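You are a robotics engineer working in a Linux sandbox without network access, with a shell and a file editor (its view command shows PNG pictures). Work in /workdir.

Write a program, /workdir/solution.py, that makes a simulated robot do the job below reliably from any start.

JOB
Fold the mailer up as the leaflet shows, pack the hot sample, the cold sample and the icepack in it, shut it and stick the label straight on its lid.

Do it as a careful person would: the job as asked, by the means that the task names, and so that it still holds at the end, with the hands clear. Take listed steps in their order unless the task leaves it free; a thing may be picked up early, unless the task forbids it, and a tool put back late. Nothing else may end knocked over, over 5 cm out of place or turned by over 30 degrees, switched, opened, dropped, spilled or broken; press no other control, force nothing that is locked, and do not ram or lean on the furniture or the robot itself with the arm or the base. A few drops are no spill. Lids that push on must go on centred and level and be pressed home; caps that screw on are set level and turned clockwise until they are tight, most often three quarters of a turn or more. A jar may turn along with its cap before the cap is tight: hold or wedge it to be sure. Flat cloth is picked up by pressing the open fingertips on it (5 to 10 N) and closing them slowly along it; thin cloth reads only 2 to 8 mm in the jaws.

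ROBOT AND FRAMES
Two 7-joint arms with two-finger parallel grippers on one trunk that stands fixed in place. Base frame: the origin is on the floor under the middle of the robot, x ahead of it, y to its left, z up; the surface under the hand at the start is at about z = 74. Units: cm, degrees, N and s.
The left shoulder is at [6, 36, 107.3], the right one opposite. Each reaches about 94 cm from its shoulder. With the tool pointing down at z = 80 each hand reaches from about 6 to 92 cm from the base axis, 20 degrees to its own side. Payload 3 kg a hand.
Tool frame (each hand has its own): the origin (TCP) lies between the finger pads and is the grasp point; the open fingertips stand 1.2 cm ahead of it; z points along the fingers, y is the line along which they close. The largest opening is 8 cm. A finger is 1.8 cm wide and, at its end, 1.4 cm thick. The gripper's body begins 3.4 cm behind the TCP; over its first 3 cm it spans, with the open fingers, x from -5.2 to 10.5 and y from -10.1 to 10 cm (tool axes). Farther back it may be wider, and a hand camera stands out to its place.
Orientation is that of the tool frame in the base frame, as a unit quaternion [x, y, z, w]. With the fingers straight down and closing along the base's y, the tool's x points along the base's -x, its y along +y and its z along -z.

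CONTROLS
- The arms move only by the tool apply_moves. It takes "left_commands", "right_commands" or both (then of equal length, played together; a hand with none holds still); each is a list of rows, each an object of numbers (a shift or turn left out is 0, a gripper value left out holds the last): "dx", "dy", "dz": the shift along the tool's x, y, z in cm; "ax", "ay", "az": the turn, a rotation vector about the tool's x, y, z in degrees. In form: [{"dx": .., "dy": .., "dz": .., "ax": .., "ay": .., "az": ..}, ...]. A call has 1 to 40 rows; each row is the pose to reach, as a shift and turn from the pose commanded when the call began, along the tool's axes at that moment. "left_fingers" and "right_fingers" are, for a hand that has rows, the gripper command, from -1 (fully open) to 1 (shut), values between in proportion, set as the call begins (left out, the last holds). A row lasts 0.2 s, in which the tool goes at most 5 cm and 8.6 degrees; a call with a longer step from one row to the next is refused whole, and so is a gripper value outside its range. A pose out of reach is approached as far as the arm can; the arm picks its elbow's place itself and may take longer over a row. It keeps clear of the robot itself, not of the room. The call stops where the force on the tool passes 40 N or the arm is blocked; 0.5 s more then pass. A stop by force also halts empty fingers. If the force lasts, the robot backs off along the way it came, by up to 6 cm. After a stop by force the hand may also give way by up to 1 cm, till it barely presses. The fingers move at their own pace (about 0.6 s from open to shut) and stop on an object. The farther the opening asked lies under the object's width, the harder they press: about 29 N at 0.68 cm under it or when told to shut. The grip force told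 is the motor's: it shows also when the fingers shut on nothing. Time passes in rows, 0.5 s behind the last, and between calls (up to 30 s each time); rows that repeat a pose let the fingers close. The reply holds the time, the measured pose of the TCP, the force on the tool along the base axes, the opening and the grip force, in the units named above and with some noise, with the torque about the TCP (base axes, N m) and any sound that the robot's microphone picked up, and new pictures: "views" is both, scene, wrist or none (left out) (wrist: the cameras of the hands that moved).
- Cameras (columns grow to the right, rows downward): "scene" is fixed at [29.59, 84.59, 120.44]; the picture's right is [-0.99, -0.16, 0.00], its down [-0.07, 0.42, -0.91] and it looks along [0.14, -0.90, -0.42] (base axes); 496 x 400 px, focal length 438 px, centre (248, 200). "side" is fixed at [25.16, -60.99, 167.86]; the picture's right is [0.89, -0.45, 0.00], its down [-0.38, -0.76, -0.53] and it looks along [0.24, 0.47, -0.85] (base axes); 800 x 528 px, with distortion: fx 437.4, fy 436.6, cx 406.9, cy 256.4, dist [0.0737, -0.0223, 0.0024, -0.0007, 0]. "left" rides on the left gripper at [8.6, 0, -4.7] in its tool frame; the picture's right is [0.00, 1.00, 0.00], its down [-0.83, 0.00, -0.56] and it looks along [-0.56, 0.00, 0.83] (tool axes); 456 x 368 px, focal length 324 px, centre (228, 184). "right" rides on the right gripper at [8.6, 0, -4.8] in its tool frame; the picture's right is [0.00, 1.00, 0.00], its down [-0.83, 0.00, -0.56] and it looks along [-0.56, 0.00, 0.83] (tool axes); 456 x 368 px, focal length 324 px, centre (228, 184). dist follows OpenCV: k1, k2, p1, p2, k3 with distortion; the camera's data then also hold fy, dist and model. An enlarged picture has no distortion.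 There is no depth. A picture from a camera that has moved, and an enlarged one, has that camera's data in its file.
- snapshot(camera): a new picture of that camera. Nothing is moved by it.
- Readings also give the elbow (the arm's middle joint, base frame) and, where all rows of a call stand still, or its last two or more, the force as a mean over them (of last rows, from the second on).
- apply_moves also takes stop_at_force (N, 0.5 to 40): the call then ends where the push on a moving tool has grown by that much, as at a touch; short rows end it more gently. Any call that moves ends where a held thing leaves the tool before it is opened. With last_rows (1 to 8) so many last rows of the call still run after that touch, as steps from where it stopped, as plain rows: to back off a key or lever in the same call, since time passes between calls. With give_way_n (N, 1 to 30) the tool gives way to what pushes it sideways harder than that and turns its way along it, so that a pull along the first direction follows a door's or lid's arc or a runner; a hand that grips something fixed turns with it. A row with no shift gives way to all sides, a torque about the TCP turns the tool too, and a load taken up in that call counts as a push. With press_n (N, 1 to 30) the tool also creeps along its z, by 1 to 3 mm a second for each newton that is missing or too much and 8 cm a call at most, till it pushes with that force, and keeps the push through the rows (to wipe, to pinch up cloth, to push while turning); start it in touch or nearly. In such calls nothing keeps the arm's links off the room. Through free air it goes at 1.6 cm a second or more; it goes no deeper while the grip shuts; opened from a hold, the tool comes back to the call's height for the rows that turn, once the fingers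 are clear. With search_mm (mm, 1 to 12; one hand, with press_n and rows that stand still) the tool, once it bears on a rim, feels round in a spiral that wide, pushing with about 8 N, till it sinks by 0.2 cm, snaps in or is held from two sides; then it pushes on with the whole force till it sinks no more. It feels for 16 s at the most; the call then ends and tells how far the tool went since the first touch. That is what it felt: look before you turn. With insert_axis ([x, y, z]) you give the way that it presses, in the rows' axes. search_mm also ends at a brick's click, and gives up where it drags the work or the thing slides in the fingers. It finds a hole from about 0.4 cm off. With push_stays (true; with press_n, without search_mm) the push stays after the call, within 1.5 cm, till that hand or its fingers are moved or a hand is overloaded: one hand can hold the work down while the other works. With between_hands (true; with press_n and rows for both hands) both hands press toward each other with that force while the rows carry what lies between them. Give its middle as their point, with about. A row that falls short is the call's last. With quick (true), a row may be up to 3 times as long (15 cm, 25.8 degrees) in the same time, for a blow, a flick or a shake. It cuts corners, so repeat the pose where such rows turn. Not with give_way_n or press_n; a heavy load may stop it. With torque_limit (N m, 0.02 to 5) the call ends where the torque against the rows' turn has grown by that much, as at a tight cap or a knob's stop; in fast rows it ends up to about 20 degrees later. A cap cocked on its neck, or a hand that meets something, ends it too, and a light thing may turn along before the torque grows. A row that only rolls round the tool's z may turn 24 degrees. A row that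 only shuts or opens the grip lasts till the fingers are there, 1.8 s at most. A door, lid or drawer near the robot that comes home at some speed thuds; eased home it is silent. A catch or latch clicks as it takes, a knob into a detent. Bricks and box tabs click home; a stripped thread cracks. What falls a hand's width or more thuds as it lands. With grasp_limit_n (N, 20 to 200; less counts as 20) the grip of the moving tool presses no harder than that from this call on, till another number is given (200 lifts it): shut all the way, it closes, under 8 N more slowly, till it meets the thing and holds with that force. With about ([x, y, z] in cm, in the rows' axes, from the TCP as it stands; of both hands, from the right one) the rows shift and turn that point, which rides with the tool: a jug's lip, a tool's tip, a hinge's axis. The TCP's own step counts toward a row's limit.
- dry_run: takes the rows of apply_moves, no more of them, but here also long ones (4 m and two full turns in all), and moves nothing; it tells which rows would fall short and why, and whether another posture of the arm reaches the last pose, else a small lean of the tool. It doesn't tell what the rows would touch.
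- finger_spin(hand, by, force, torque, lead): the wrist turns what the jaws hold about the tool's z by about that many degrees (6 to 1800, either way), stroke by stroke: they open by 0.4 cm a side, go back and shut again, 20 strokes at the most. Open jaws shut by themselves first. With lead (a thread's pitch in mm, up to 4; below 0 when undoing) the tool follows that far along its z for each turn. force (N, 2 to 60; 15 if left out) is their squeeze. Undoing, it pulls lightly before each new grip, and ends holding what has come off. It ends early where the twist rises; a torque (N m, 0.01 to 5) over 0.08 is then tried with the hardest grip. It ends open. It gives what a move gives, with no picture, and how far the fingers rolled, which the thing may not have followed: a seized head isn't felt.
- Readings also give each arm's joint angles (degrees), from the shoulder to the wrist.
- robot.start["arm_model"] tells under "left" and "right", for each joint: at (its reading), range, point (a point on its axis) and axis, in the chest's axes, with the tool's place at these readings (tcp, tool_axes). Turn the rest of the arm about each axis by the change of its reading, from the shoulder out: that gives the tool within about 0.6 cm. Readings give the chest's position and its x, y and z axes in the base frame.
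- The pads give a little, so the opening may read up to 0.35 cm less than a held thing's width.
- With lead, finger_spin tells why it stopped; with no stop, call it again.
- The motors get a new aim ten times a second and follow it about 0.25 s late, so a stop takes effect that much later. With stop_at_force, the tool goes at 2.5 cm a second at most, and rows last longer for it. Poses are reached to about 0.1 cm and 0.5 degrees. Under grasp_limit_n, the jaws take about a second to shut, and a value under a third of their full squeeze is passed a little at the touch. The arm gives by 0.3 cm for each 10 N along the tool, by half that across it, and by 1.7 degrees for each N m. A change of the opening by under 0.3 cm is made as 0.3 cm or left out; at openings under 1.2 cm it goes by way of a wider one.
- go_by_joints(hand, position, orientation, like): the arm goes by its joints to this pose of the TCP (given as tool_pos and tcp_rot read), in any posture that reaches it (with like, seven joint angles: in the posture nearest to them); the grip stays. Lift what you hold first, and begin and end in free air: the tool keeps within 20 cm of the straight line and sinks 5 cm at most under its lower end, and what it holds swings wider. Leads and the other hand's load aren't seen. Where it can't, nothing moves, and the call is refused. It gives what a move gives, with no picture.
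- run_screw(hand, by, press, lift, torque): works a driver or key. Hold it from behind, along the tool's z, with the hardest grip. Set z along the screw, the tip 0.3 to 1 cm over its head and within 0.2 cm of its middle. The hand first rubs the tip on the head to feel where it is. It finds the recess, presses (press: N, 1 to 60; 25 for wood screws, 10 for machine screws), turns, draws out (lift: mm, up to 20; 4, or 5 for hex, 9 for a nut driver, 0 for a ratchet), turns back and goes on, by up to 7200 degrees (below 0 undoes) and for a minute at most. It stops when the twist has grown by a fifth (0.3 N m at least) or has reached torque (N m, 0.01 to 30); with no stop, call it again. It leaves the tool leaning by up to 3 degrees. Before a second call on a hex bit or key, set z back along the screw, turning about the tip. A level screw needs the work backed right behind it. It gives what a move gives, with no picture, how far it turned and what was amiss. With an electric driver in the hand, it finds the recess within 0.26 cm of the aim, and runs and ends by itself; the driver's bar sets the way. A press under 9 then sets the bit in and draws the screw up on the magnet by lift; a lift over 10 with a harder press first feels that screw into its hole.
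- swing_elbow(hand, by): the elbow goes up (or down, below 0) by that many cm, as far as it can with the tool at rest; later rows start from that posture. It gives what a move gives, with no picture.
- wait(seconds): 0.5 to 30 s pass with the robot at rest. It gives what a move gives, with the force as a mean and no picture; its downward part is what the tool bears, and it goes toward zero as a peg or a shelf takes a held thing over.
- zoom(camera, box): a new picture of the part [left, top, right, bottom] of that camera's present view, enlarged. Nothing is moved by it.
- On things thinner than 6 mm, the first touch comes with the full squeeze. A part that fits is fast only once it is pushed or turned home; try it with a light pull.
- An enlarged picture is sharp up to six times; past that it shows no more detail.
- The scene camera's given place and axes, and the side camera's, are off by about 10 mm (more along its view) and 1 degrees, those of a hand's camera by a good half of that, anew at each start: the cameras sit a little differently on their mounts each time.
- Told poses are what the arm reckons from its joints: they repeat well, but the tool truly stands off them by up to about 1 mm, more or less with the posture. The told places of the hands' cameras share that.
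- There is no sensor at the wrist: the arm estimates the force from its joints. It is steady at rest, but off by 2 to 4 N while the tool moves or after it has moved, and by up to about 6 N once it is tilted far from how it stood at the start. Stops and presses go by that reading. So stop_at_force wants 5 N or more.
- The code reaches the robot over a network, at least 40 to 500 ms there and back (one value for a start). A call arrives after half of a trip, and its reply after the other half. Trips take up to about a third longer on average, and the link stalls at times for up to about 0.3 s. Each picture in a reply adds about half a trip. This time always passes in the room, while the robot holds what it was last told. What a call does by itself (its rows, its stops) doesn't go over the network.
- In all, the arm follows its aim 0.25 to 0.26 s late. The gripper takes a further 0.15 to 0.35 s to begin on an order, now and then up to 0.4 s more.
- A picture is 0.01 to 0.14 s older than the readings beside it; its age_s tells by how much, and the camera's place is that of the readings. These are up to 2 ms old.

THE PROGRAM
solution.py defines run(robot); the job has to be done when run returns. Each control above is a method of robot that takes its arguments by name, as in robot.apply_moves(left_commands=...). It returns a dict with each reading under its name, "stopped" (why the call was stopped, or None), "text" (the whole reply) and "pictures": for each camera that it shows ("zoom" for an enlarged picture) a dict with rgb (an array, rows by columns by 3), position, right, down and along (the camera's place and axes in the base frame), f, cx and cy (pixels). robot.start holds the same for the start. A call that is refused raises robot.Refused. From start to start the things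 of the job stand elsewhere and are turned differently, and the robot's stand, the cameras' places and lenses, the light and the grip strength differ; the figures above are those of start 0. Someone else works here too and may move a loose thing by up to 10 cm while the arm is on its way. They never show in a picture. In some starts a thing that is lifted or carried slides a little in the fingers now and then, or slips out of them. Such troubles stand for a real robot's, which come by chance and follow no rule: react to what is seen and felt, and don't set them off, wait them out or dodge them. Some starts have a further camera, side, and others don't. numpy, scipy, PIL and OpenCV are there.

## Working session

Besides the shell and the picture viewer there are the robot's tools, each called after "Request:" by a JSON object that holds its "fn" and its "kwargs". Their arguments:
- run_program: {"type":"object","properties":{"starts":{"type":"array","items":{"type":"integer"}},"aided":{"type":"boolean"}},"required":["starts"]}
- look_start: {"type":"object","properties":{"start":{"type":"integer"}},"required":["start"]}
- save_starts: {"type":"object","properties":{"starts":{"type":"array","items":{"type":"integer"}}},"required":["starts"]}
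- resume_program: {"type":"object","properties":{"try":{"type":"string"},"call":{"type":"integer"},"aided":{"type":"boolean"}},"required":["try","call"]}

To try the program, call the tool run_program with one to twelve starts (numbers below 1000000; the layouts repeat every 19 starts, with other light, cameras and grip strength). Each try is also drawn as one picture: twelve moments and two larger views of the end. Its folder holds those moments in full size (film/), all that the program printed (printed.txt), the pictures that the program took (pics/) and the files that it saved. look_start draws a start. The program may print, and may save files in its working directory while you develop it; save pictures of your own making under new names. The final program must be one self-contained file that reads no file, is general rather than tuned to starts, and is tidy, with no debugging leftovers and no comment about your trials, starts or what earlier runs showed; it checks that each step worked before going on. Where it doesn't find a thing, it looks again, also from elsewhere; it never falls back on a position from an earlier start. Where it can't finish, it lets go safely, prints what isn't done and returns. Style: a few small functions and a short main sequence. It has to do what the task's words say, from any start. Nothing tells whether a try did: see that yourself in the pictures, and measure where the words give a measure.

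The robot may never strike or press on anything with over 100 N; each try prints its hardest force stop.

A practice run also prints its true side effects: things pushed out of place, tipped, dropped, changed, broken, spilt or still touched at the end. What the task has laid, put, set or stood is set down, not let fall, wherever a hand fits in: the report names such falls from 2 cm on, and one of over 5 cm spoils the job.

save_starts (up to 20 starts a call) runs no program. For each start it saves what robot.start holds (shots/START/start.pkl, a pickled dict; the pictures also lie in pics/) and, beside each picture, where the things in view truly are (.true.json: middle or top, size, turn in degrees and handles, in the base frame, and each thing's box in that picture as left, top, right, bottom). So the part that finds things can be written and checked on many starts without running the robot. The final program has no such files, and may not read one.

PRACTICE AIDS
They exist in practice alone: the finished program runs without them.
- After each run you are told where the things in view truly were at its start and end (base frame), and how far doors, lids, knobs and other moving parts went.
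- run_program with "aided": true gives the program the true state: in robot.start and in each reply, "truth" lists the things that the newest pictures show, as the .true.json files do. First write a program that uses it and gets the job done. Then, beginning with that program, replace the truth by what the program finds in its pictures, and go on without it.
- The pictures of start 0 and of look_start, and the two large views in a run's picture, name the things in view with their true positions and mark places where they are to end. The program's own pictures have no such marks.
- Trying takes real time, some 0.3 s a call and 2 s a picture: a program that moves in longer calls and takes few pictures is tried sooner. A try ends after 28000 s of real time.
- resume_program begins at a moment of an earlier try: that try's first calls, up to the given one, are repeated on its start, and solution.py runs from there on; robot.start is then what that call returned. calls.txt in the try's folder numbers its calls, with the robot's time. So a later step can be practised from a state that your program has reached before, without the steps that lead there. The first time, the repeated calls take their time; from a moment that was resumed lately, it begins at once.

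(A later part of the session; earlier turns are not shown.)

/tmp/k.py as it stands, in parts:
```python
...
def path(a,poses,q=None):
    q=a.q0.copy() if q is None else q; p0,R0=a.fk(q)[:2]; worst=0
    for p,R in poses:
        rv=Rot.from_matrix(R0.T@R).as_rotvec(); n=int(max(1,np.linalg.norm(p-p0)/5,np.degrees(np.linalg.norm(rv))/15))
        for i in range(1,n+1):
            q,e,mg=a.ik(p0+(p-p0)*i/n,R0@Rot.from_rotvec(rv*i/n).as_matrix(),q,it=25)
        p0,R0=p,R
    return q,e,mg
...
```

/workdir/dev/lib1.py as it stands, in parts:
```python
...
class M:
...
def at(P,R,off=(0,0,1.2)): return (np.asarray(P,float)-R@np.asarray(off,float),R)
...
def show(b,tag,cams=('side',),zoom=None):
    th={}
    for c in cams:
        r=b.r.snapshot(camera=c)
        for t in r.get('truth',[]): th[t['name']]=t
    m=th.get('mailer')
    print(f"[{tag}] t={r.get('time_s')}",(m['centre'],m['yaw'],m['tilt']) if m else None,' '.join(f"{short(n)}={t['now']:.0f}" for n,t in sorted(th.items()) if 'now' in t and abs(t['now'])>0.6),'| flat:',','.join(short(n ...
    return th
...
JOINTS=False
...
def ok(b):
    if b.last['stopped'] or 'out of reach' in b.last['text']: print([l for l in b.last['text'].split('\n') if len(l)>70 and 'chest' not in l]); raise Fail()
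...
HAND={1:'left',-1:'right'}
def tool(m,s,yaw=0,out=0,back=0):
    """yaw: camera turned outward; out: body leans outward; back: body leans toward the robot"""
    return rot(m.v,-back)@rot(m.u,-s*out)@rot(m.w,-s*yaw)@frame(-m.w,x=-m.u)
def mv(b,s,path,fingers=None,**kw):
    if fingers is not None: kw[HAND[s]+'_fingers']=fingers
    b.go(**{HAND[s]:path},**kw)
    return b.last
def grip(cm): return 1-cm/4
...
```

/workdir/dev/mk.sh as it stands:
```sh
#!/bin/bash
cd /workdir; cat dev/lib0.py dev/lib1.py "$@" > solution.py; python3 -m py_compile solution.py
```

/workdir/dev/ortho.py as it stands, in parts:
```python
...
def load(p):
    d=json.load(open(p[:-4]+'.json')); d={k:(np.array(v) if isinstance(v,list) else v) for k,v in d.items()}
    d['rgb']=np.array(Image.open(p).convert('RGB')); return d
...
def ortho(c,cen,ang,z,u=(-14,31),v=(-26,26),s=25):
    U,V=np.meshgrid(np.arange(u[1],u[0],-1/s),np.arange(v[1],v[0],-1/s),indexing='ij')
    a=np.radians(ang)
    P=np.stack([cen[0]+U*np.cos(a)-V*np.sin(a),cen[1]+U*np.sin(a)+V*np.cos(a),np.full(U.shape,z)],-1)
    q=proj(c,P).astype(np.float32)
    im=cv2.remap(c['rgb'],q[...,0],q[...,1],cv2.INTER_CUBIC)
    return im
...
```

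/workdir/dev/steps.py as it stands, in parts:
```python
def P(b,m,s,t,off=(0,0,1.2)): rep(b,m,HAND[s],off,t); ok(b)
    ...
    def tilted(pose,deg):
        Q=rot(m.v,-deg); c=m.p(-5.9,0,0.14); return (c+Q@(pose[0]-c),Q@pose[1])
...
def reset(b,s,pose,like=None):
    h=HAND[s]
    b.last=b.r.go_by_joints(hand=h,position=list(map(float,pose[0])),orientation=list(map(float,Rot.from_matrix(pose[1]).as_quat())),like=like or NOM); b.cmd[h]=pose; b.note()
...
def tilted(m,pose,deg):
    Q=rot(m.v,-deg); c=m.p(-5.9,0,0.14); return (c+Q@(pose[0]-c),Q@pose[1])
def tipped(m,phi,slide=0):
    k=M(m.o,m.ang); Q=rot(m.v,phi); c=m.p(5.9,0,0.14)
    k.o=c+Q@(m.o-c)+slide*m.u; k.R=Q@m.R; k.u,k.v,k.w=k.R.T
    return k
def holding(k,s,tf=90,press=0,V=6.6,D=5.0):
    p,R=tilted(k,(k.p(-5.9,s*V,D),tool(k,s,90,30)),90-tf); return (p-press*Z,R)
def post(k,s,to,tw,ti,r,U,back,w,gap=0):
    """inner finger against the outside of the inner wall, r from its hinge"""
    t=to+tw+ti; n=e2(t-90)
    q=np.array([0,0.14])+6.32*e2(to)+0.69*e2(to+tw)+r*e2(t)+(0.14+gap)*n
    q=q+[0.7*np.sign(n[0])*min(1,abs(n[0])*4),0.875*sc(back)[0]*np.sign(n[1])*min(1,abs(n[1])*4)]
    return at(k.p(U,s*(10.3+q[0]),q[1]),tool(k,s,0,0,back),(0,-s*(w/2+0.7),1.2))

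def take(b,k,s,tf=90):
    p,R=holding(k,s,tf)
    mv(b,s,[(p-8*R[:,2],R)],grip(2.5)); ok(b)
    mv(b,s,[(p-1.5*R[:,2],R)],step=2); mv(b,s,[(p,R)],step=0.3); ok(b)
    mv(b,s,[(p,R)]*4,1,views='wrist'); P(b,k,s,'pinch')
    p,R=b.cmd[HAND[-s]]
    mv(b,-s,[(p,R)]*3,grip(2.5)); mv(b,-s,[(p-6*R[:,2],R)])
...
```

```bash
cd /workdir; cat dev/ortho.py; cat dev/layouts.py; cat dev/mont.py; ls shots/0 shots/0/pics; python3 - <<'E'
import pickle
for i in range(19):
    s=pickle.load(open(f'shots/{i}/start.pkl','rb'))
    print(i,list(s['pictures']),s['pictures']['scene']['position'],s['pictures']['scene']['f'],s['pictures']['scene']['rgb'].shape, s['pictures']['side']['position'] if 'side' in s['pictures'] else '', s['left_tool_pos'], s['right_tool_pos'])
E
```

```text
import numpy as np, json, cv2
from PIL import Image
def load(p):
    d=json.load(open(p[:-4]+'.json')); d={k:(np.array(v) if isinstance(v,list) else v) for k,v in d.items()}
    d['rgb']=np.array(Image.open(p).convert('RGB')); return d
def proj(c,P):
    d=P-c['position']; z=d@c['along']; x=d@c['right']/z; y=d@c['down']/z
    if 'dist' in c:
        k1,k2,p1,p2,k3=c['dist']; r=x*x+y*y; g=1+k1*r+k2*r*r+k3*r**3
        x,y=x*g+2*p1*x*y+p2*(r+2*x*x),y*g+p1*(r+2*y*y)+2*p2*x*y
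    return np.stack([c['f']*x+c['cx']-.5,c.get('fy',c['f'])*y+c['cy']-.5],-1)
def ortho(c,cen,ang,z,u=(-14,31),v=(-26,26),s=25):
    U,V=np.meshgrid(np.arange(u[1],u[0],-1/s),np.arange(v[1],v[0],-1/s),indexing='ij')
    a=np.radians(ang)
    P=np.stack([cen[0]+U*np.cos(a)-V*np.sin(a),cen[1]+U*np.sin(a)+V*np.cos(a),np.full(U.shape,z)],-1)
    q=proj(c,P).astype(np.float32)
    im=cv2.remap(c['rgb'],q[...,0],q[...,1],cv2.INTER_CUBIC)
    return im
def grid(im,u=(-14,31),v=(-26,26),s=25,st=2):
    im=im.copy(); o=im.copy()
    for k in range(int(u[0]),int(u[1])+1):
        if k%st==0:
            y=int((u[1]-k)*s); cv2.line(o,(0,y),(im.shape[1],y),(255,255,0),1); cv2.putText(im,str(k),(0,y),0,0.45,(255,0,0),1)
    for k in range(int(v[0]),int(v[1])+1):
        if k%st==0:
            x=int((v[1]-k)*s); cv2.line(o,(x,0),(x,im.shape[0]),(255,255,0),1); cv2.putText(im,str(k),(x,12),0,0.45,(255,0,0),1)
    return cv2.addWeighted(im,0.75,o,0.25,0)
import pickle,json,glob,numpy as np,cv2
img=np.full((4*330,5*330,3),255,np.uint8)
def rect(c,s,yaw):
    a=np.radians(yaw); R=np.array([[np.cos(a),-np.sin(a)],[np.sin(a),np.cos(a)]])
    return np.array([c[:2]+R@np.array([i*s[0]/2,j*s[1]/2]) for i,j in((1,1),(1,-1),(-1,-1),(-1,1))])
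half=[(-12.2,0),(-12.2,13),(-10.3,15.35),(-6.15,15.35),(-5.95,10.3),(-5.95,16.6),(-5.3,23.3),(5.3,23.3),(5.95,16.6),(5.95,10.3),(6.15,15.35),(10.3,15.35),(12,10),(12.3,9.2),(17,14.5),(20.9,14.5),(22.75,9.2),(23.7,8.65),(29.3,8.65)]
out=np.array(half+[(u,-v) for u,v in half[::-1]])
for i in range(19):
    th={}
    for f in glob.glob(f'shots/{i}/pics/*.true.json'):
        for t in json.load(open(f))['things']: th[t['name']]=t
    ox,oy=(i%5)*330,(i//5)*330
    px=lambda P:np.array([[ox+165-2.5*p[1],oy+320-2.9*p[0]*2.5/2.9] for p in P],np.int32)
    cv2.rectangle(img,(ox,oy),(ox+329,oy+329),(200,200,200)); cv2.putText(img,str(i),(ox+5,oy+20),0,0.7,(0,0,0),2)
    for x in range(20,100,20): cv2.polylines(img,[px([(x,-60),(x,60)])],0,(225,225,225))
    for y in range(-60,61,20): cv2.polylines(img,[px([(10,y),(100,y)])],0,(225,225,225))
    m=th['mailer']; a=np.radians(m['yaw']+90); R=np.array([[np.cos(a),-np.sin(a)],[np.sin(a),np.cos(a)]])
    B=np.array(m['centre'][:2])+out@R.T
    cv2.polylines(img,[px(B)],1,(200,80,0),2)
    line=f"{i}: box {m['centre'][:2]} psi {m['yaw']+90:.0f} minx {B[:,0].min():.1f}"
    t=th.get('sample tray')
    if t: Q=rect(np.array(t['centre']),t['size'],t['yaw']); cv2.polylines(img,[px(Q)],1,(0,150,0),2); line+=f" tray ymin {Q[:,1].min():.0f} at x {Q[Q[:,1].argmin(),0]:.0f} xmin {Q[:,0].min():.0f}"
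    t=th.get('label')
    if t:
        a=np.radians(t['yaw']); c=np.array(t['centre'][:2])+3.35*np.array([-np.sin(a),np.cos(a)])
        Q=rect(c,(12,11.8),t['yaw']); cv2.polylines(img,[px(Q)],1,(0,0,0),2); cv2.polylines(img,[px(rect(np.array(t['centre']),t['size'],t['yaw']))],1,(0,0,255),1); line+=f" feeder ymax {Q[:,1].max():.0f} x {Q[:,0].min():.0f}..{Q[:,0].max():.0f}"
    t=th.get('sample box leaflet')
    if t:
        Q=rect(np.array(t['centre']),(t['size'][0],t['size'][1]) if 'size' in t else (36,10),t['yaw']); cv2.polylines(img,[px(Q)],1,(150,0,150),2); line+=f" leaflet {t['centre']} {t.get('size')} {t['yaw']}"
    print(line)
cv2.imwrite('/tmp/lay.png',img)
import sys,glob
from PIL import Image,ImageDraw
def mont(fs,out,cols=3,W=None):
    ims=[Image.open(f).convert('RGB') for f in fs]
    if W is None: W=max(i.size[0] for i in ims)
    ims=[i.resize((W,int(i.size[1]*W/i.size[0])),Image.LANCZOS) if i.size[0]!=W else i for i in ims]
    H=max(i.size[1] for i in ims)
    M=Image.new('RGB',(W*cols,H*((len(ims)+cols-1)//cols)))
    for k,(f,i) in enumerate(zip(fs,ims)):
        d=ImageDraw.Draw(i); t=f.split('/')[-1][:-4]; d.rectangle([0,0,6*len(t)+4,12],fill='black'); d.text((2,0),t,fill='yellow')
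        M.paste(i,(k%cols*W,k//cols*H))
    M.save(out,quality=88)
if __name__=='__main__':
    mont(sys.argv[4:],sys.argv[1],int(sys.argv[2]),int(sys.argv[3]) or None)
shots/0:
pics
start.pkl

shots/0/pics:
000_left.json
000_left.png
000_left.true.json
000_right.json
000_right.png
000_right.true.json
000_scene.json
000_scene.png
000_scene.true.json
000_side.json
000_side.png
000_side.true.json
0 ['scene', 'right', 'left', 'side'] [ 29.59  84.59 120.44] 437.9 (400, 496, 3) [ 25.16 -60.99 167.86] [46.87, 24.38, 102.03] [52.85, -10.93, 98.13]
1 ['scene', 'right', 'left', 'side'] [  6.94  69.76 113.05] 506.1 (400, 496, 3) [ 11.23 -61.13 141.55] [58.94, 30.04, 106.28] [65.68, -20.95, 99.27]
2 ['scene', 'right', 'left', 'side'] [ 36.04  84.56 124.87] 473.5 (400, 496, 3) [ 95.07  12.52 169.67] [45.97, 23.43, 100.28] [53.42, -16.43, 105.36]
3 ['scene', 'right', 'left', 'side'] [  0.   110.75 140.32] 549.5 (400, 496, 3) [ 75.18  64.68 155.57] [40.25, 34.34, 100.59] [47.93, -7.61, 99.94]
4 ['scene', 'right', 'left', 'side'] [ 31.09  94.31 126.85] 510.4 (400, 496, 3) [ 78.15  69.31 157.64] [42.07, 38.57, 107.36] [48.01, -7.25, 101.46]
5 ['scene', 'right', 'left', 'side'] [ 14.66 119.89 114.84] 549.5 (400, 496, 3) [106.2   53.57 147.16] [56.45, 32.82, 101.55] [58.59, -11.2, 105.74]
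6 ['scene', 'right', 'left', 'side'] [ -1.63  69.51 114.68] 499.1 (400, 496, 3) [ 98.69  57.84 145.45] [55.95, 37.82, 98.6] [61.92, -16.39, 98.84]
7 ['scene', 'right', 'left', 'side'] [  1.24 123.92 121.88] 549.5 (400, 496, 3) [ 72.63  86.81 135.93] [49.82, 38.59, 102.49] [55.99, -3.84, 108.03]
8 ['scene', 'right', 'left', 'side'] [ 16.38  88.38 104.63] 548.3 (400, 496, 3) [ 13.44 -59.   149.94] [42.64, 29.42, 98.63] [48.33, -4.58, 97.98]
9 ['scene', 'right', 'left', 'side'] [  3.82  85.33 114.76] 539.7 (400, 496, 3) [ 87.47  34.26 166.98] [47.31, 38.42, 101.5] [68.06, -13.81, 107.19]
10 ['scene', 'right', 'left', 'side'] [ -1.44  88.73 110.1 ] 545.9 (400, 496, 3) [ 98.2   34.86 169.65] [51.39, 38.22, 103.94] [52.8, -3.93, 99.67]
11 ['scene', 'right', 'left', 'side'] [ 21.45  84.28 114.92] 515.3 (400, 496, 3) [  6.18 -60.25 137.24] [45.8, 23.84, 97.91] [60.65, -11.29, 103.52]
12 ['scene', 'right', 'left', 'side'] [  7.   103.35 119.76] 549.5 (400, 496, 3) [103.61  34.15 156.06] [61.72, 17.52, 101.19] [51.72, -33.09, 103.44]
13 ['scene', 'right', 'left', 'side'] [ 22.49  86.57 114.19] 523.7 (400, 496, 3) [ 14.47 -62.1  155.69] [63.21, 29.35, 107.32] [50.1, -15.56, 101.68]
14 ['scene', 'right', 'left', 'side'] [ -7.22  -0.64 147.79] 216.8 (400, 496, 3) [ 92.09  18.75 165.63] [51.9, 30.63, 98.27] [52.28, -20.91, 106.31]
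15 ['scene', 'right', 'left', 'side'] [ 14.73  90.5  115.82] 459.9 (400, 496, 3) [100.91 -35.1  153.79] [52.77, 45.51, 104.17] [64.09, -4.03, 108.41]
16 ['scene', 'right', 'left', 'side'] [ -2.48 121.94 112.17] 549.5 (400, 496, 3) [ 95.19  44.99 160.66] [52.49, 29.76, 105.5] [67.64, -16.5, 106.12]
17 ['scene', 'right', 'left', 'side'] [ 20.18  83.3  118.37] 527.5 (400, 496, 3) [ 90.56  54.78 155.89] [46.66, 24.35, 97.84] [62.55, -21.89, 99.94]
18 ['scene', 'right', 'left', 'side'] [ 65.45  97.5  109.51] 502.5 (400, 496, 3) [100.61  51.96 161.95] [47.61, 30.51, 101.42] [54.98, -10.99, 98.34]
```

```bash
cd /workdir; cat > /tmp/o19.py <<'E'
import sys; sys.path.insert(0,'dev')
from ortho import *
ims=[]
for i in range(19):
    cam='side'
    c=load(f'shots/{i}/pics/000_{cam}.png')
    im=ortho(c,(0,0),0,74,u=(10,110),v=(-65,65),s=3)
    o=im.copy()
    for x in range(20,110,10):
        cv2.line(o,(0,int((110-x)*3)),(390,int((110-x)*3)),(255,255,0),1); cv2.putText(im,str(x),(0,int((110-x)*3)),0,0.35,(255,0,0),1)
    for y in range(-60,61,20): cv2.line(o,(int((65-y)*3),0),(int((65-y)*3),300),(255,255,0),1)
    im=cv2.addWeighted(im,0.7,o,0.3,0); cv2.putText(im,str(i),(30,20),0,0.7,(255,0,0),2)
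    ims.append(im[:300,:390])
ims.append(ims[0]*0)
Image.fromarray(np.vstack([np.hstack(ims[r*4:r*4+4]) for r in range(5)])).save('/tmp/o19.jpg',quality=88)
E
python3 /tmp/o19.py
```

```text
(no output)
```

View /tmp/o19.jpg

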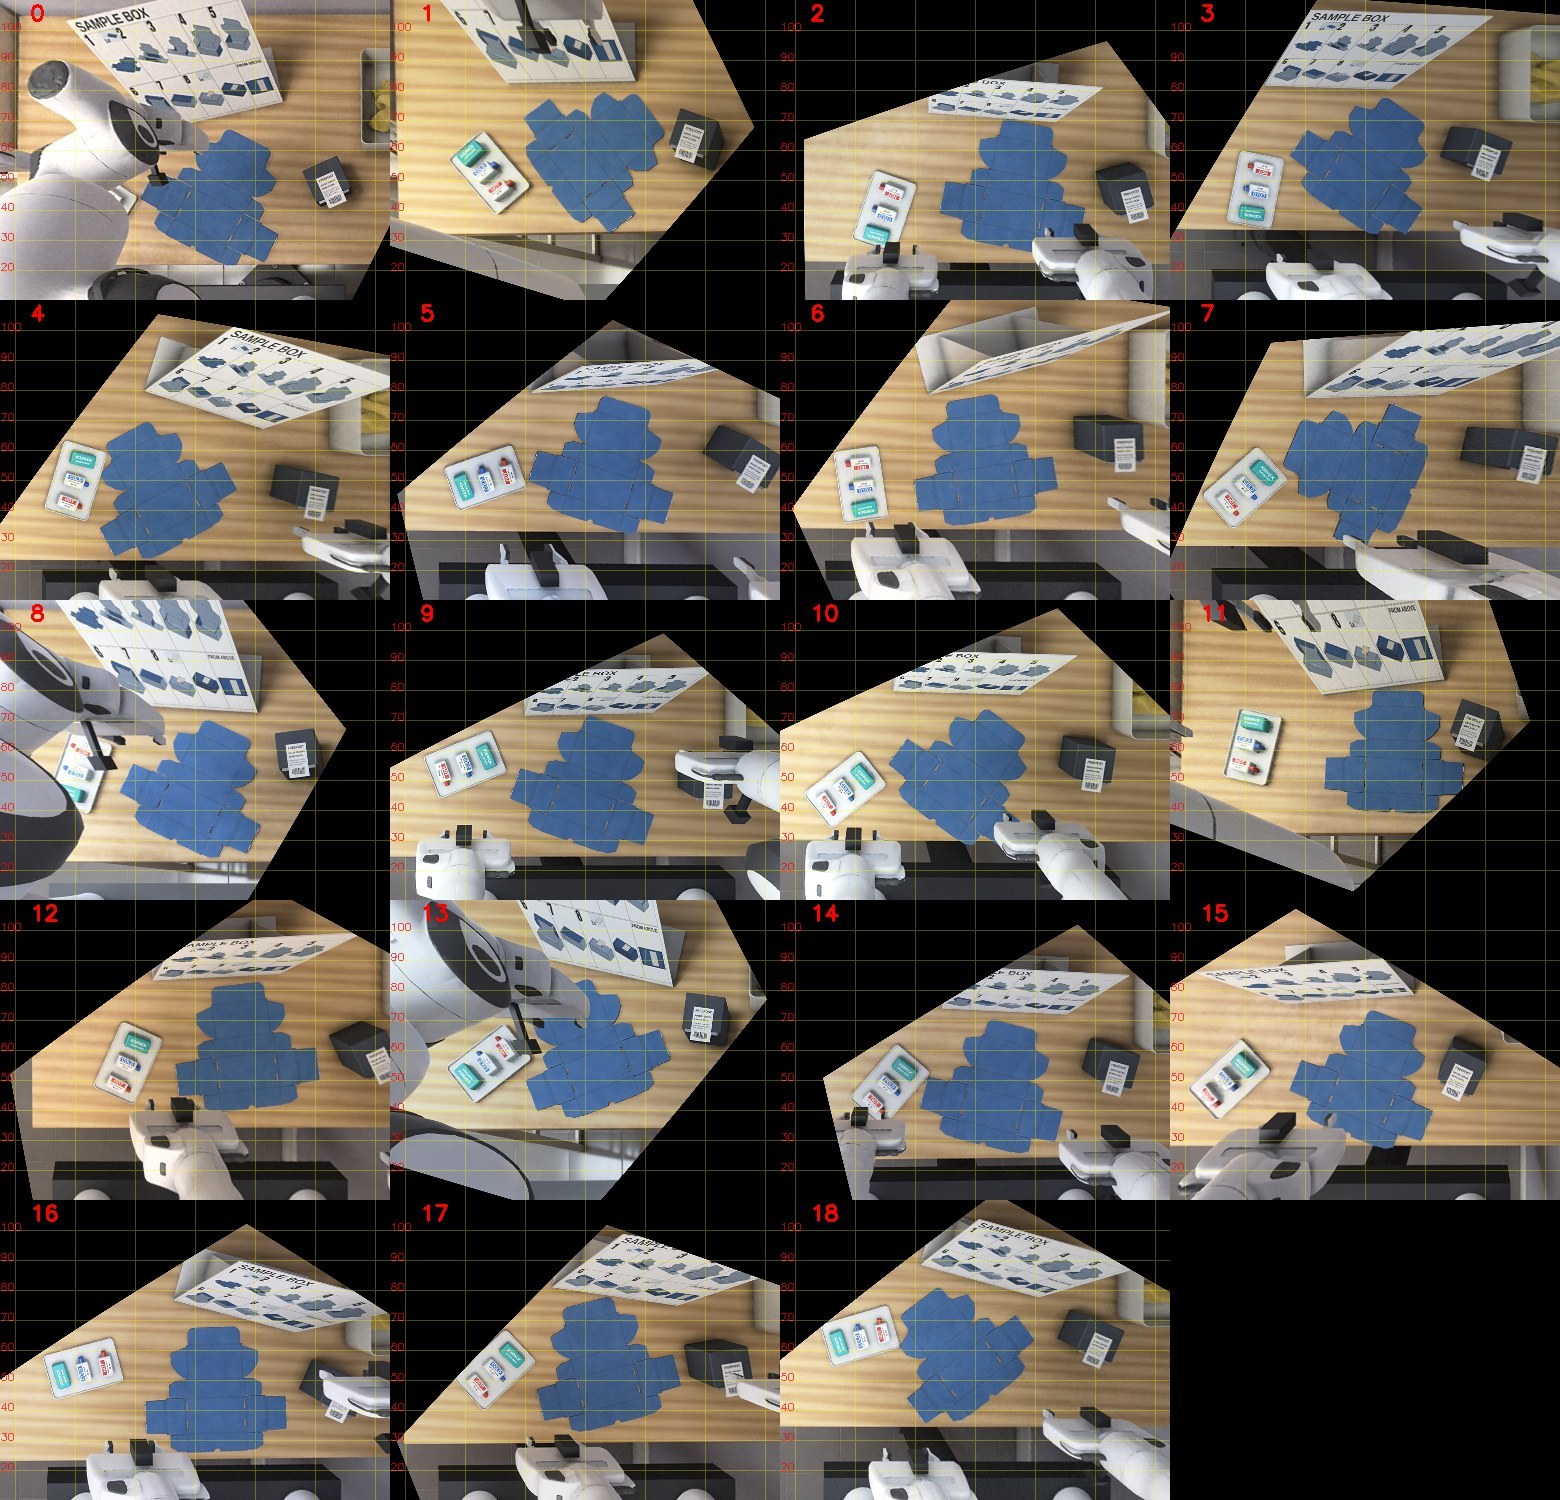

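```bash
cd /workdir; python3 - <<'E'
s=open('dev/steps.py').read()
i=s.index('def take(b,k,s')
s=s[:i]+'''def take(b,k,s,tf=90,AP=4.2):
    p,R=holding(k,s,tf)
    mv(b,s,[(p-AP*R[:,2],R)],grip(2.5)); ok(b)
    mv(b,s,[(p-1.5*R[:,2],R)],step=2); mv(b,s,[(p,R)],step=0.3); ok(b)
    mv(b,s,[(p,R)]*4,1,views='wrist'); P(b,k,s,'pinch')
    p,R=b.cmd[HAND[-s]]
    mv(b,-s,[(p,R)]*3,grip(2.5)); mv(b,-s,[(p-AP*R[:,2],R)])
def roll(b,m,s,W=4.6,PH=87):
    k=tipped(m,PH); H0=holding(k,-s,84,0.25); H=holding(k,-s,85,0.45); k.o=k.o+0.15*k.w
    mv(b,-s,[H0],step=0.15,turn=2); ok(b)
    p,R=post(k,s,0,0,0,3,-3.8,92,W,2.0)
    mv(b,s,[(p+12*Z+3*m.v*s,R),(p+8*Z,R),(p,R)],grip(W)); ok(b)
    mv(b,s,[post(k,s,t,min(t,8),min(t,8),3,-3.8,92,W) for t in np.arange(0,56,5)],step=1,views='wrist'); P(b,k,s,f'o 55')
    mv(b,-s,[H],turn=2); ok(b)
    mv(b,s,[post(k,s,t,8,8,3,-3.8,np.interp(t,[55,90],[92,70]),W) for t in np.arange(60,91,5)],step=1,views='wrist'); P(b,k,s,'o 90')
    mv(b,s,[post(k,s,90,8+70*f,8+4*f,3+1.4*f,-3.8+3.3*f,70-50*f,W) for f in np.linspace(0,1,8)[1:]],step=0.7,turn=4,views='wrist'); P(b,k,s,'flat')
    O=lambda a,z,w,back=0:at(k.p(-0.5,s*(10.3+a),z),tool(k,s,0,0,back),(0,s*w/2,1.2))
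    def go(path,f,tag,n=3):
        for i in range(2):
            b.go(**{HAND[s]:path,HAND[-s]:[H],HAND[s]+'_fingers':f},minrows=n,views='wrist' if tag else None)
            if not b.last['stopped']: break
        if tag: P(b,k,s,tag)
    for w,z,bk in ((6.1,7.1,20),(6.1,6.2,17),(5.8,5.05,12),(5.3,4.0,7),(4.6,3.05,3),(3.7,2.4,0),(2.8,2.3,0),(2.0,2.3,0)):
        go([O(0.25,z,w,bk)],grip(w),f'w {w}' if w in(5.3,2.0) else '')
    go([O(0.14,2.4,1.3)],1,'shut',5)
    for i in range(3):
        go([O(0.14,2.5,1.0,8),O(0.14,2.5,1.0,-3),O(0.14,2.5,1.0,0)],1,'twist')
        if b.last[HAND[s]+'_opening']<0.96: break
    go([O(0.14,2.5,0.97)],grip(1.0),'light',6)
    go([O(0.14,2.5,0.97)],grip(3),'')
    go([O(0.14,8.2,0.97,22)],grip(3),'out')
def between(m,g,f): return M(m.o*(1-f)+g.o*f,m.ang*(1-f)+g.ang*f)
def tip(b,m,s,g,PH=87):
    g2=M(g.p(2,0,0),g.ang)
    mv(b,s,[holding(tipped(between(m,g2,np.interp(ph,[10,70],[0,1])),ph),s,91,0.12) for ph in np.linspace(5,PH,17)],step=2,views='wrist'); P(b,tipped(g2,PH),s,'tipped')
    mv(b,s,[holding(tipped(g2,PH),s,92,0.2),holding(tipped(g,PH),s,92,0.2)],step=0.5,views='wrist'); P(b,tipped(g,PH),s,'dragged')
'''
open('dev/steps.py','w').write(s)
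E
cat > dev/e56.py <<'E'
HIDE=set(); JOINTS=True
def main(b):
    m=M((48.14,-6.01),2.5); g=M((37.5-5.9,0),0); b.S['g']=(g.o[:2],0); k=tipped(g,87)
    tip(b,m,-1,g)
    roll(b,g,1)
    show(b,'rolled',('side','scene'))
    take(b,k,1,86)
    p,R=b.cmd['right']; mv(b,-1,[(p+8*Z,R),(g.p(8,-25,24),tool(g,-1))]); ok(b)
    reset(b,-1,(g.p(8,-25,24),tool(g,-1)))
    roll(b,g,-1)
    show(b,'rolled',('side','scene'))
E
dev/mk.sh dev/steps.py dev/e56.py
```

```text
(no output)
```

Request:
{"fn": "resume_program", "kwargs": {"try": "064_start16", "call": 63, "aided": true}}

```text
start 16: the program ran to its end; ended at 152 s after 8 calls; force stops 1, the hardest at 44 N; side effects: sample box front is still touched; sample box left roll is still touched; sample box left inner is still touched; picture: runs/071_start16/film.png
truly, at the start (base frame, cm): mailer middle [38.5, -7.3, 74.1], turned -88.0 degrees; hot sample middle [56.5, 29.9, 75.2], turned 12.0 degrees; mailer inside top [38.9, -7.3, 74.3], turned -88.0 degrees; cold sample middle [54.6, 37.1, 75.2], turned 15.0 degrees; icepack middle [52.7, 44.4, 75.2], turned 18.0 degrees; label middle [46.2, -41.2, 81.5], turned -115.0 degrees; sample box leaflet middle [80.9, -15.8, 87.3], turned -105.0 degrees; sample tray middle [54.6, 37.1, 74.4], turned 15.0 degrees; mailer tuck flap middle [65.0, -6.6, 74.1], turned to -0.0 degrees (shut 90.0, open 0.0); mailer right lid wing middle [56.8, -18.4, 74.1], turned to 0.0 degrees (shut 90.0, open 0.0); mailer lid middle [56.4, -6.8, 74.1], turned to -0.0 degrees (shut 90.0, open 0.0); mailer right back ear middle [47.8, -19.7, 74.1], turned to 0.0 degrees (shut 90.0, open 0.0); mailer left inner wall middle [38.0, 13.1, 74.1], turned to 0.0 degrees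 (shut 90.0, open 0.0); mailer back wall middle [47.6, -7.1, 74.1], turned to -0.0 degrees (shut 90.0, open 0.0); mailer left wall top middle [38.1, 9.7, 74.1], turned to 0.0 degrees (shut 90.0, open 0.0); mailer left back ear middle [47.1, 5.5, 74.1], turned to 0.0 degrees (shut 90.0, open 0.0)
truly, at the end (base frame, cm): mailer middle [39.5, 0.7, 80.0], turned -100.0 degrees; hot sample middle [56.5, 29.9, 75.2], turned 12.0 degrees; mailer inside top [39.7, 0.7, 79.7], turned -100.0 degrees; cold sample middle [54.6, 37.1, 75.2], turned 15.0 degrees; icepack middle [52.7, 44.4, 75.2], turned 18.0 degrees; label middle [46.2, -41.2, 81.5], turned -115.0 degrees; mailer right front ear middle [40.5, -10.5, 83.7], turned to 71.3 degrees (shut 90.0, open 0.0); mailer left front ear middle [44.3, 9.9, 83.6], turned to 92.3 degrees (shut 90.0, open 0.0); mailer left wall top middle [47.8, 9.4, 80.3], turned to 41.8 degrees (shut 90.0, open 0.0); mailer left outer wall middle [44.5, 10.3, 80.2], turned to 90.5 degrees (shut 90.0, open 0.0); mailer left inner wall middle [49.8, 6.7, 80.4], turned to 0.7 degrees (shut 90.0, open 0.0); mailer front wall middle [42.4, 0.2, 86.2], turned to 86.6 degrees (shut 90.0, open 0.0); mailer right outer wall middle [37.1, -12.5, 80.0], turned to 0.7 degrees (shut 90.0, open 0.0); mailer left back ear middle [44.5, 9.9, 76.8], turned to 92.0 degrees (shut 90.0, open 0.0); mailer right back ear middle [40.7, -10.4, 76.7], turned to 73.5 degrees (shut 90.0, open 0.0); mailer right wall top middle [36.5, -16.0, 80.0], turned to -0.0 degrees (shut 90.0, open 0.0)
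truly, parts that move: mailer tuck flap turns from 90 (shut) to 0 (open) degrees: -0 at the start, -0 to -0 on the way, -0 at the end; mailer right lid wing turns from 90 (shut) to 0 (open) degrees: 0 at the start, 0 to 1.3 on the way, 1.3 at the end; mailer lid turns from 90 (shut) to 0 (open) degrees: -0 at the start, -0.1 to -0 on the way, -0.1 at the end; mailer right back ear turns from 90 (shut) to 0 (open) degrees: 0 at the start, 0 to 73.5 on the way, 73.5 at the end; mailer left inner wall turns from 90 (shut) to 0 (open) degrees: 0 at the start, 0 to 0.7 on the way, 0.7 at the end; mailer back wall turns from 90 (shut) to 0 (open) degrees: -0 at the start, -0 to 86.5 on the way, 85.2 at the end; mailer left wall top turns from 90 (shut) to 0 (open) degrees: 0 at the start, 0 to 41.8 on the way, 41.8 at the end; mailer left back ear turns from 90 (shut) to 0 (open) degrees: 0 at the start, 0 to 103.9 on the way, 92 at the end
resumed None
tipped tip [-5.73 -6.05  3.94] F [-10.    0.2  -0.6] Fo [-1.3  1.6  1.5] 0.26 (array([0.1, 1.6, 1.8]), -95.0, 86) B=86.5 F=92.3 Lfe=78.0 Rbe=73.5 Rfe=71.4  [28, 48, -13, 100, 56, 116, -71]
dragged tip [-5.73 -5.96  4.16] F [-13.4   3.4   2.5] Fo [-0.9  1.4  0.4] 0.28 (array([0.1, 1.7, 2.1]), -95.0, 86) B=86.4 F=92.5 Lfe=77.9 Rbe=73.5 Rfe=71.4 Rwing=1.3  [30, 47, -14, 104, 57, 115, -72]
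o 55 tip [-3.88 19.02  7.94] F [-3.2  3.4  2.3] Fo [-5.8  2.6 -1.4] 4.62 (array([0.1, 1.7, 1.8]), -95.0, 85) F=86.8 Lbe=84.5 Lfe=85.4 Low=57.7 Rbe=73.5 Rfe=71.3  [63, 5, -38, 155, 4, 16, 22]
o 90 tip [-3.74 13.93 11.15] F [-1.1 19.   3.5] Fo [-15.3  -9.2  -4.5] 4.36 (array([0.2, 1.4, 2.4]), -99.0, 86) F=88.1 Lbe=103.9 Lfe=110.6 Low=91.1 Lwt=14.4 Rbe=73.5 Rfe=71.3 Row=2.4  [57, 20, -32, 129, 22, 52, 10]
STOPPED stopped in row 7 (left hand): the force on the tool passed its limit at 44 N (the readings are from after the stop); the commanded pose is now the measured one
flat tip [-3.16 12.72 11.41] F [0.7 5.4 2.5] Fo [-4.2 -1.8 -4.5] 4.56 (array([0.2, 0.7, 2.3]), -100.0, 88) F=86.7 Lbe=93.2 Lfe=93.6 Low=90.5 Lwt=41.8 Rbe=73.5 Rfe=71.3  [48, 31, -27, 112, 27, 77, 6]
['stopped in row 7 (left hand): the force on the tool passed its limit at 44 N (the readings are from after the stop); the commanded pose is now the measured one']
ABORT
```

```bash
cd /workdir; python3 - <<'E'
s=open('dev/steps.py').read()
s=s.replace('''def holding(k,s,tf=90,press=0,V=6.6,D=5.0):
    p,R=tilted(k,(k.p(-5.9,s*V,D),tool(k,s,90,30)),90-tf)''','''HOLD={1:(6.6,5.0,30),-1:(6.6,5.0,30)}
def holding(k,s,tf=90,press=0):
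    V,D,L=HOLD[s]
    p,R=tilted(k,(k.p(-5.9,s*V,D),tool(k,s,90,L)),90-tf)''')
open('dev/steps.py','w').write(s)
s=open('dev/e56.py').read()
s=s.replace("    tip(b","    HOLD[-1]=(8,4.1,25)\n    tip(b")
open('dev/e56.py','w').write(s)
E
dev/mk.sh dev/steps.py dev/e56.py; grep -n "def holding" -A3 runs/06[4-9]_start16/solution.py | cut -c1-200
```

```text
runs/064_start16/solution.py:216:def holding(k,s,tf=90,press=0,V=8.0,D=4.1):
runs/064_start16/solution.py-217-    p,R=tilted(k,(k.p(-5.9,s*V,D),tool(k,s,90,25)),90-tf); return (p-press*Z,R)
runs/064_start16/solution.py-218-def post(k,s,to,tw,ti,r,U,back,w,gap=0):
runs/064_start16/solution.py-219-    """inner finger against the outside of the inner wall, r from its hinge"""
--
runs/065_start16/solution.py:231:def holding(k,s,tf=90,press=0,V=8.0,D=4.1):
runs/065_start16/solution.py-232-    p,R=tilted(k,(k.p(-5.9,s*V,D),tool(k,s,90,25)),90-tf); return (p-press*Z,R)
runs/065_start16/solution.py-233-def post(k,s,to,tw,ti,r,U,back,w,gap=0):
runs/065_start16/solution.py-234-    """inner finger against the outside of the inner wall, r from its hinge"""
--
runs/066_start16/solution.py:231:def holding(k,s,tf=90,press=0,V=8.0,D=4.1):
runs/066_start16/solution.py-232-    p,R=tilted(k,(k.p(-5.9,s*V,D),tool(k,s,90,25)),90-tf); return (p-press*Z,R)
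runs/066_start16/solution.py-233-def post(k,s,to,tw,ti,r,U,back,w,gap=0):
runs/066_start16/solution.py-234-    """inner finger against the outside of the inner wall, r from its hinge"""
--
runs/067_start16/solution.py:231:def holding(k,s,tf=90,press=0,V=8.0,D=4.1):
runs/067_start16/solution.py-232-    p,R=tilted(k,(k.p(-5.9,s*V,D),tool(k,s,90,25)),90-tf); return (p-press*Z,R)
runs/067_start16/solution.py-233-def post(k,s,to,tw,ti,r,U,back,w,gap=0):
runs/067_start16/solution.py-234-    """inner finger against the outside of the inner wall, r from its hinge"""
--
runs/068_start16/solution.py:231:def holding(k,s,tf=90,press=0,V=8.0,D=4.1):
runs/068_start16/solution.py-232-    p,R=tilted(k,(k.p(-5.9,s*V,D),tool(k,s,90,25)),90-tf); return (p-press*Z,R)
runs/068_start16/solution.py-233-def post(k,s,to,tw,ti,r,U,back,w,gap=0):
runs/068_start16/solution.py-234-    """inner finger against the outside of the inner wall, r from its hinge"""
--
runs/069_start16/solution.py:231:def holding(k,s,tf=90,press=0,V=8.0,D=4.1):
runs/069_start16/solution.py-232-    p,R=tilted(k,(k.p(-5.9,s*V,D),tool(k,s,90,25)),90-tf); return (p-press*Z,R)
runs/069_start16/solution.py-233-def post(k,s,to,tw,ti,r,U,back,w,gap=0):
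runs/069_start16/solution.py-234-    """inner finger against the outside of the inner wall, r from its hinge"""
```

Request:
{"fn": "resume_program", "kwargs": {"try": "064_start16", "call": 63, "aided": true}}

```text
start 16: the program ran to its end; ended at 228 s after 53 calls; force stops 0; side effects: sample box front is still touched; sample box left inner is still touched; picture: runs/072_start16/film.png
truly, at the start (base frame, cm): mailer middle [38.5, -7.3, 74.1], turned -88.0 degrees; hot sample middle [56.5, 29.9, 75.2], turned 12.0 degrees; mailer inside top [38.9, -7.3, 74.3], turned -88.0 degrees; cold sample middle [54.6, 37.1, 75.2], turned 15.0 degrees; icepack middle [52.7, 44.4, 75.2], turned 18.0 degrees; label middle [46.2, -41.2, 81.5], turned -115.0 degrees; sample box leaflet middle [80.9, -15.8, 87.3], turned -105.0 degrees; sample tray middle [54.6, 37.1, 74.4], turned 15.0 degrees; mailer tuck flap middle [65.0, -6.6, 74.1], turned to -0.0 degrees (shut 90.0, open 0.0); mailer right lid wing middle [56.8, -18.4, 74.1], turned to 0.0 degrees (shut 90.0, open 0.0); mailer lid middle [56.4, -6.8, 74.1], turned to -0.0 degrees (shut 90.0, open 0.0); mailer right back ear middle [47.8, -19.7, 74.1], turned to 0.0 degrees (shut 90.0, open 0.0); mailer left inner wall middle [38.0, 13.1, 74.1], turned to 0.0 degrees (shut 90.0, open 0.0); mailer back wall middle [47.6, -7.1, 74.1], turned to -0.0 degrees (shut 90.0, open 0.0); mailer left wall top middle [38.1, 9.7, 74.1], turned to 0.0 degrees (shut 90.0, open 0.0); mailer left back ear middle [47.1, 5.5, 74.1], turned to 0.0 degrees (shut 90.0, open 0.0)
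truly, at the end (base frame, cm): mailer middle [37.4, -0.2, 80.0], turned -89.0 degrees; hot sample middle [56.5, 29.9, 75.2], turned 12.0 degrees; mailer inside top [37.5, -0.2, 79.6], turned -89.0 degrees; cold sample middle [54.6, 37.1, 75.2], turned 15.0 degrees; icepack middle [52.7, 44.4, 75.2], turned 18.0 degrees; label middle [46.2, -41.2, 81.5], turned -115.0 degrees; mailer left front ear middle [40.2, 9.9, 83.6], turned to 89.0 degrees (shut 90.0, open 0.0); mailer right front ear middle [40.5, -11.0, 83.8], turned to 71.9 degrees (shut 90.0, open 0.0); mailer front wall middle [40.2, -0.2, 86.3], turned to 86.8 degrees (shut 90.0, open 0.0); mailer left wall top middle [43.7, 10.4, 80.3], turned to 58.7 degrees (shut 90.0, open 0.0); mailer left outer wall middle [40.3, 10.4, 80.2], turned to 85.9 degrees (shut 90.0, open 0.0); mailer right back ear middle [40.9, -10.9, 76.7], turned to 73.6 degrees (shut 90.0, open 0.0); mailer right inner wall middle [41.6, -16.3, 80.2], turned to 1.4 degrees (shut 90.0, open 0.0); mailer right lid wing middle [50.0, -11.5, 74.2], turned to 0.3 degrees (shut 90.0, open 0.0); mailer right outer wall middle [37.7, -13.7, 80.0], turned to 1.4 degrees (shut 90.0, open 0.0); mailer right wall top middle [38.2, -16.8, 80.1], turned to 94.0 degrees (shut 90.0, open 0.0)
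truly, parts that move: mailer tuck flap turns from 90 (shut) to 0 (open) degrees: -0 at the start, -0 to -0 on the way, -0 at the end; mailer right lid wing turns from 90 (shut) to 0 (open) degrees: 0 at the start, 0 to 0.3 on the way, 0.3 at the end; mailer lid turns from 90 (shut) to 0 (open) degrees: -0 at the start, -0.1 to 0.1 on the way, 0 at the end; mailer right back ear turns from 90 (shut) to 0 (open) degrees: 0 at the start, 0 to 102.3 on the way, 73.6 at the end; mailer left inner wall turns from 90 (shut) to 0 (open) degrees: 0 at the start, 0 to 110.3 on the way, 108.3 at the end; mailer back wall turns from 90 (shut) to 0 (open) degrees: -0 at the start, -0 to 90.1 on the way, 87.2 at the end; mailer left wall top turns from 90 (shut) to 0 (open) degrees: 0 at the start, 0 to 99.2 on the way, 58.7 at the end; mailer left back ear turns from 90 (shut) to 0 (open) degrees: 0 at the start, 0 to 90 on the way, 89.6 at the end
rolled] t=None ([37.0, 0.0, 80.0], -90.0, 90) F=84 Lbe=90 Lfe=90 Liw=109 Low=90 Lwt=70 Rbe=67 Rfe=71 Row=3 | flat: Lwing,lid
pinch tip [-6.16  6.11  4.  ] F [1.3 4.3 0.6] Fo [-12.9   4.8  -1.1] 0.28 (array([-0.1,  0. , -0. ]), -90.0, 90) B=89.8 F=83.9 Lfe=89.5 Low=89.8 Lwt=69.6 Rbe=67.2 Rfe=71.4 Row=3.1  [19, 41, -2, 108, 50, 105, -71]
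o 55 tip [ -3.78 -19.16   7.81] F [-1.  -5.  -1.5] Fo [-8.   3.7  0. ] 4.48 (array([ 0.1, -0.4,  1.1]), -83.0, 85) B=85.4 F=86.2 Lfe=89.0 Low=86.2 Lwt=60.4 Rbe=69.4 Riw=8.3 Row=20.1 Rwt=86.7  [63, 5, -38, 155, 3, 17, 22]
o 90 tip [ -3.78 -13.19  10.89] F [ 0.2  0.9 -1.9] Fo [-8.1  2.9 -0.3] 4.56 (array([ 0.1, -0.4,  1.1]), -83.0, 85) F=88.3 Lfe=89.2 Low=86.2 Lwt=60.7 Rbe=69.7 Rfe=71.9 Riw=4.7 Row=11.1 Rwt=81.2  [58, 20, -31, 129, 23, 52, 10]
flat tip [-0.52 -8.25  7.09] F [-1.   1.1 -1.4] Fo [-9.1  3.4 -0.5] 4.58 (array([ 0.1, -0.4,  1. ]), -83.0, 85) B=86.0 F=88.5 Lfe=89.2 Low=86.2 Lwt=60.8 Rbe=87.9 Rfe=87.8 Riw=8.2 Row=10.7 Rwt=132.4  [40, 52, -18, 88, 33, 109, 9]
w 5.3 tip [-0.55 -7.89  4.04] F [-0.6  3.4  0.3] Fo [-9.3 -0.6 -1. ] 5.24 (array([ 0.1, -0.4,  0.7]), -85.0, 85) B=85.9 F=88.6 Lfe=89.2 Low=86.2 Lwt=61.3 Rbe=95.4 Rfe=95.6 Riw=7.3 Rwt=154.1  [36, 58, -15, 85, 35, 119, 10]
w 2.0 tip [-0.49 -9.57  2.35] F [ 0.7  3.4 -0.2] Fo [-7.8 -2.5 -1.8] 2.0 (array([ 0. , -0.3,  0.3]), -88.0, 86) B=86.2 F=87.8 Lfe=89.1 Low=86.1 Lwt=60.8 Rbe=102.3 Rfe=102.5 Riw=10.2 Rwt=157.3  [36, 60, -15, 86, 34, 123, 8]
shut tip [-0.55 -9.8   2.36] F [ 1.3  2.3 -1.8] Fo [-10.   0.  -1.] 0.28 (array([-0.1, -0.2,  0.2]), -88.0, 86) B=86.5 F=87.3 Lfe=89.1 Low=86.0 Lwt=60.1 Rbe=93.6 Rfe=93.5 Riw=9.1 Row=-9.5 Rwt=157.4  [36, 60, -14, 86, 34, 124, 7]
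twist tip [-0.54 -9.96  2.47] F [ 1.5  0.  -2.3] Fo [-10.5  -0.1   1.3] 0.28 (array([-0.1, -0.2,  0.3]), -89.0, 87) B=87.2 F=86.2 Lfe=89.0 Low=86.0 Lwt=58.1 Rbe=91.8 Rfe=91.8 Riw=7.6 Row=-9.8 Rwt=157.7  [35, 60, -14, 85, 34, 124, 8]
light tip [-0.54 -9.96  2.56] F [ 2.5  2.9 -0.4] Fo [-10.2  -1.    0.9] 0.94 (array([ 0. , -0.2,  0.1]), -89.0, 87) B=87.2 F=86.7 Lfe=89.0 Low=85.9 Lwt=58.3 Rbe=91.9 Rfe=91.9 Riw=6.4 Row=-5.3 Rwt=155.7  [35, 60, -14, 86, 34, 124, 8]
out tip [ -0.55 -10.02   8.21] F [ 0.9  3.3 -1.9] Fo [-8.3 -0.1  3.3] 3.04 (array([ 0. , -0.2,  0.2]), -89.0, 87) F=86.8 Lfe=89.0 Low=85.9 Lwt=58.7 Rbe=73.6 Rfe=71.9 Riw=1.4 Row=1.4 Rwt=94.7  [39, 51, -20, 89, 32, 108, 7]
[rolled] t=None ([37.4, -0.2, 80.0], -89.0, 87) F=87 Lfe=89 Low=86 Lwt=59 Rbe=74 Rfe=72 Riw=1 Row=1 Rwt=94 | flat: lid,Rwing
```

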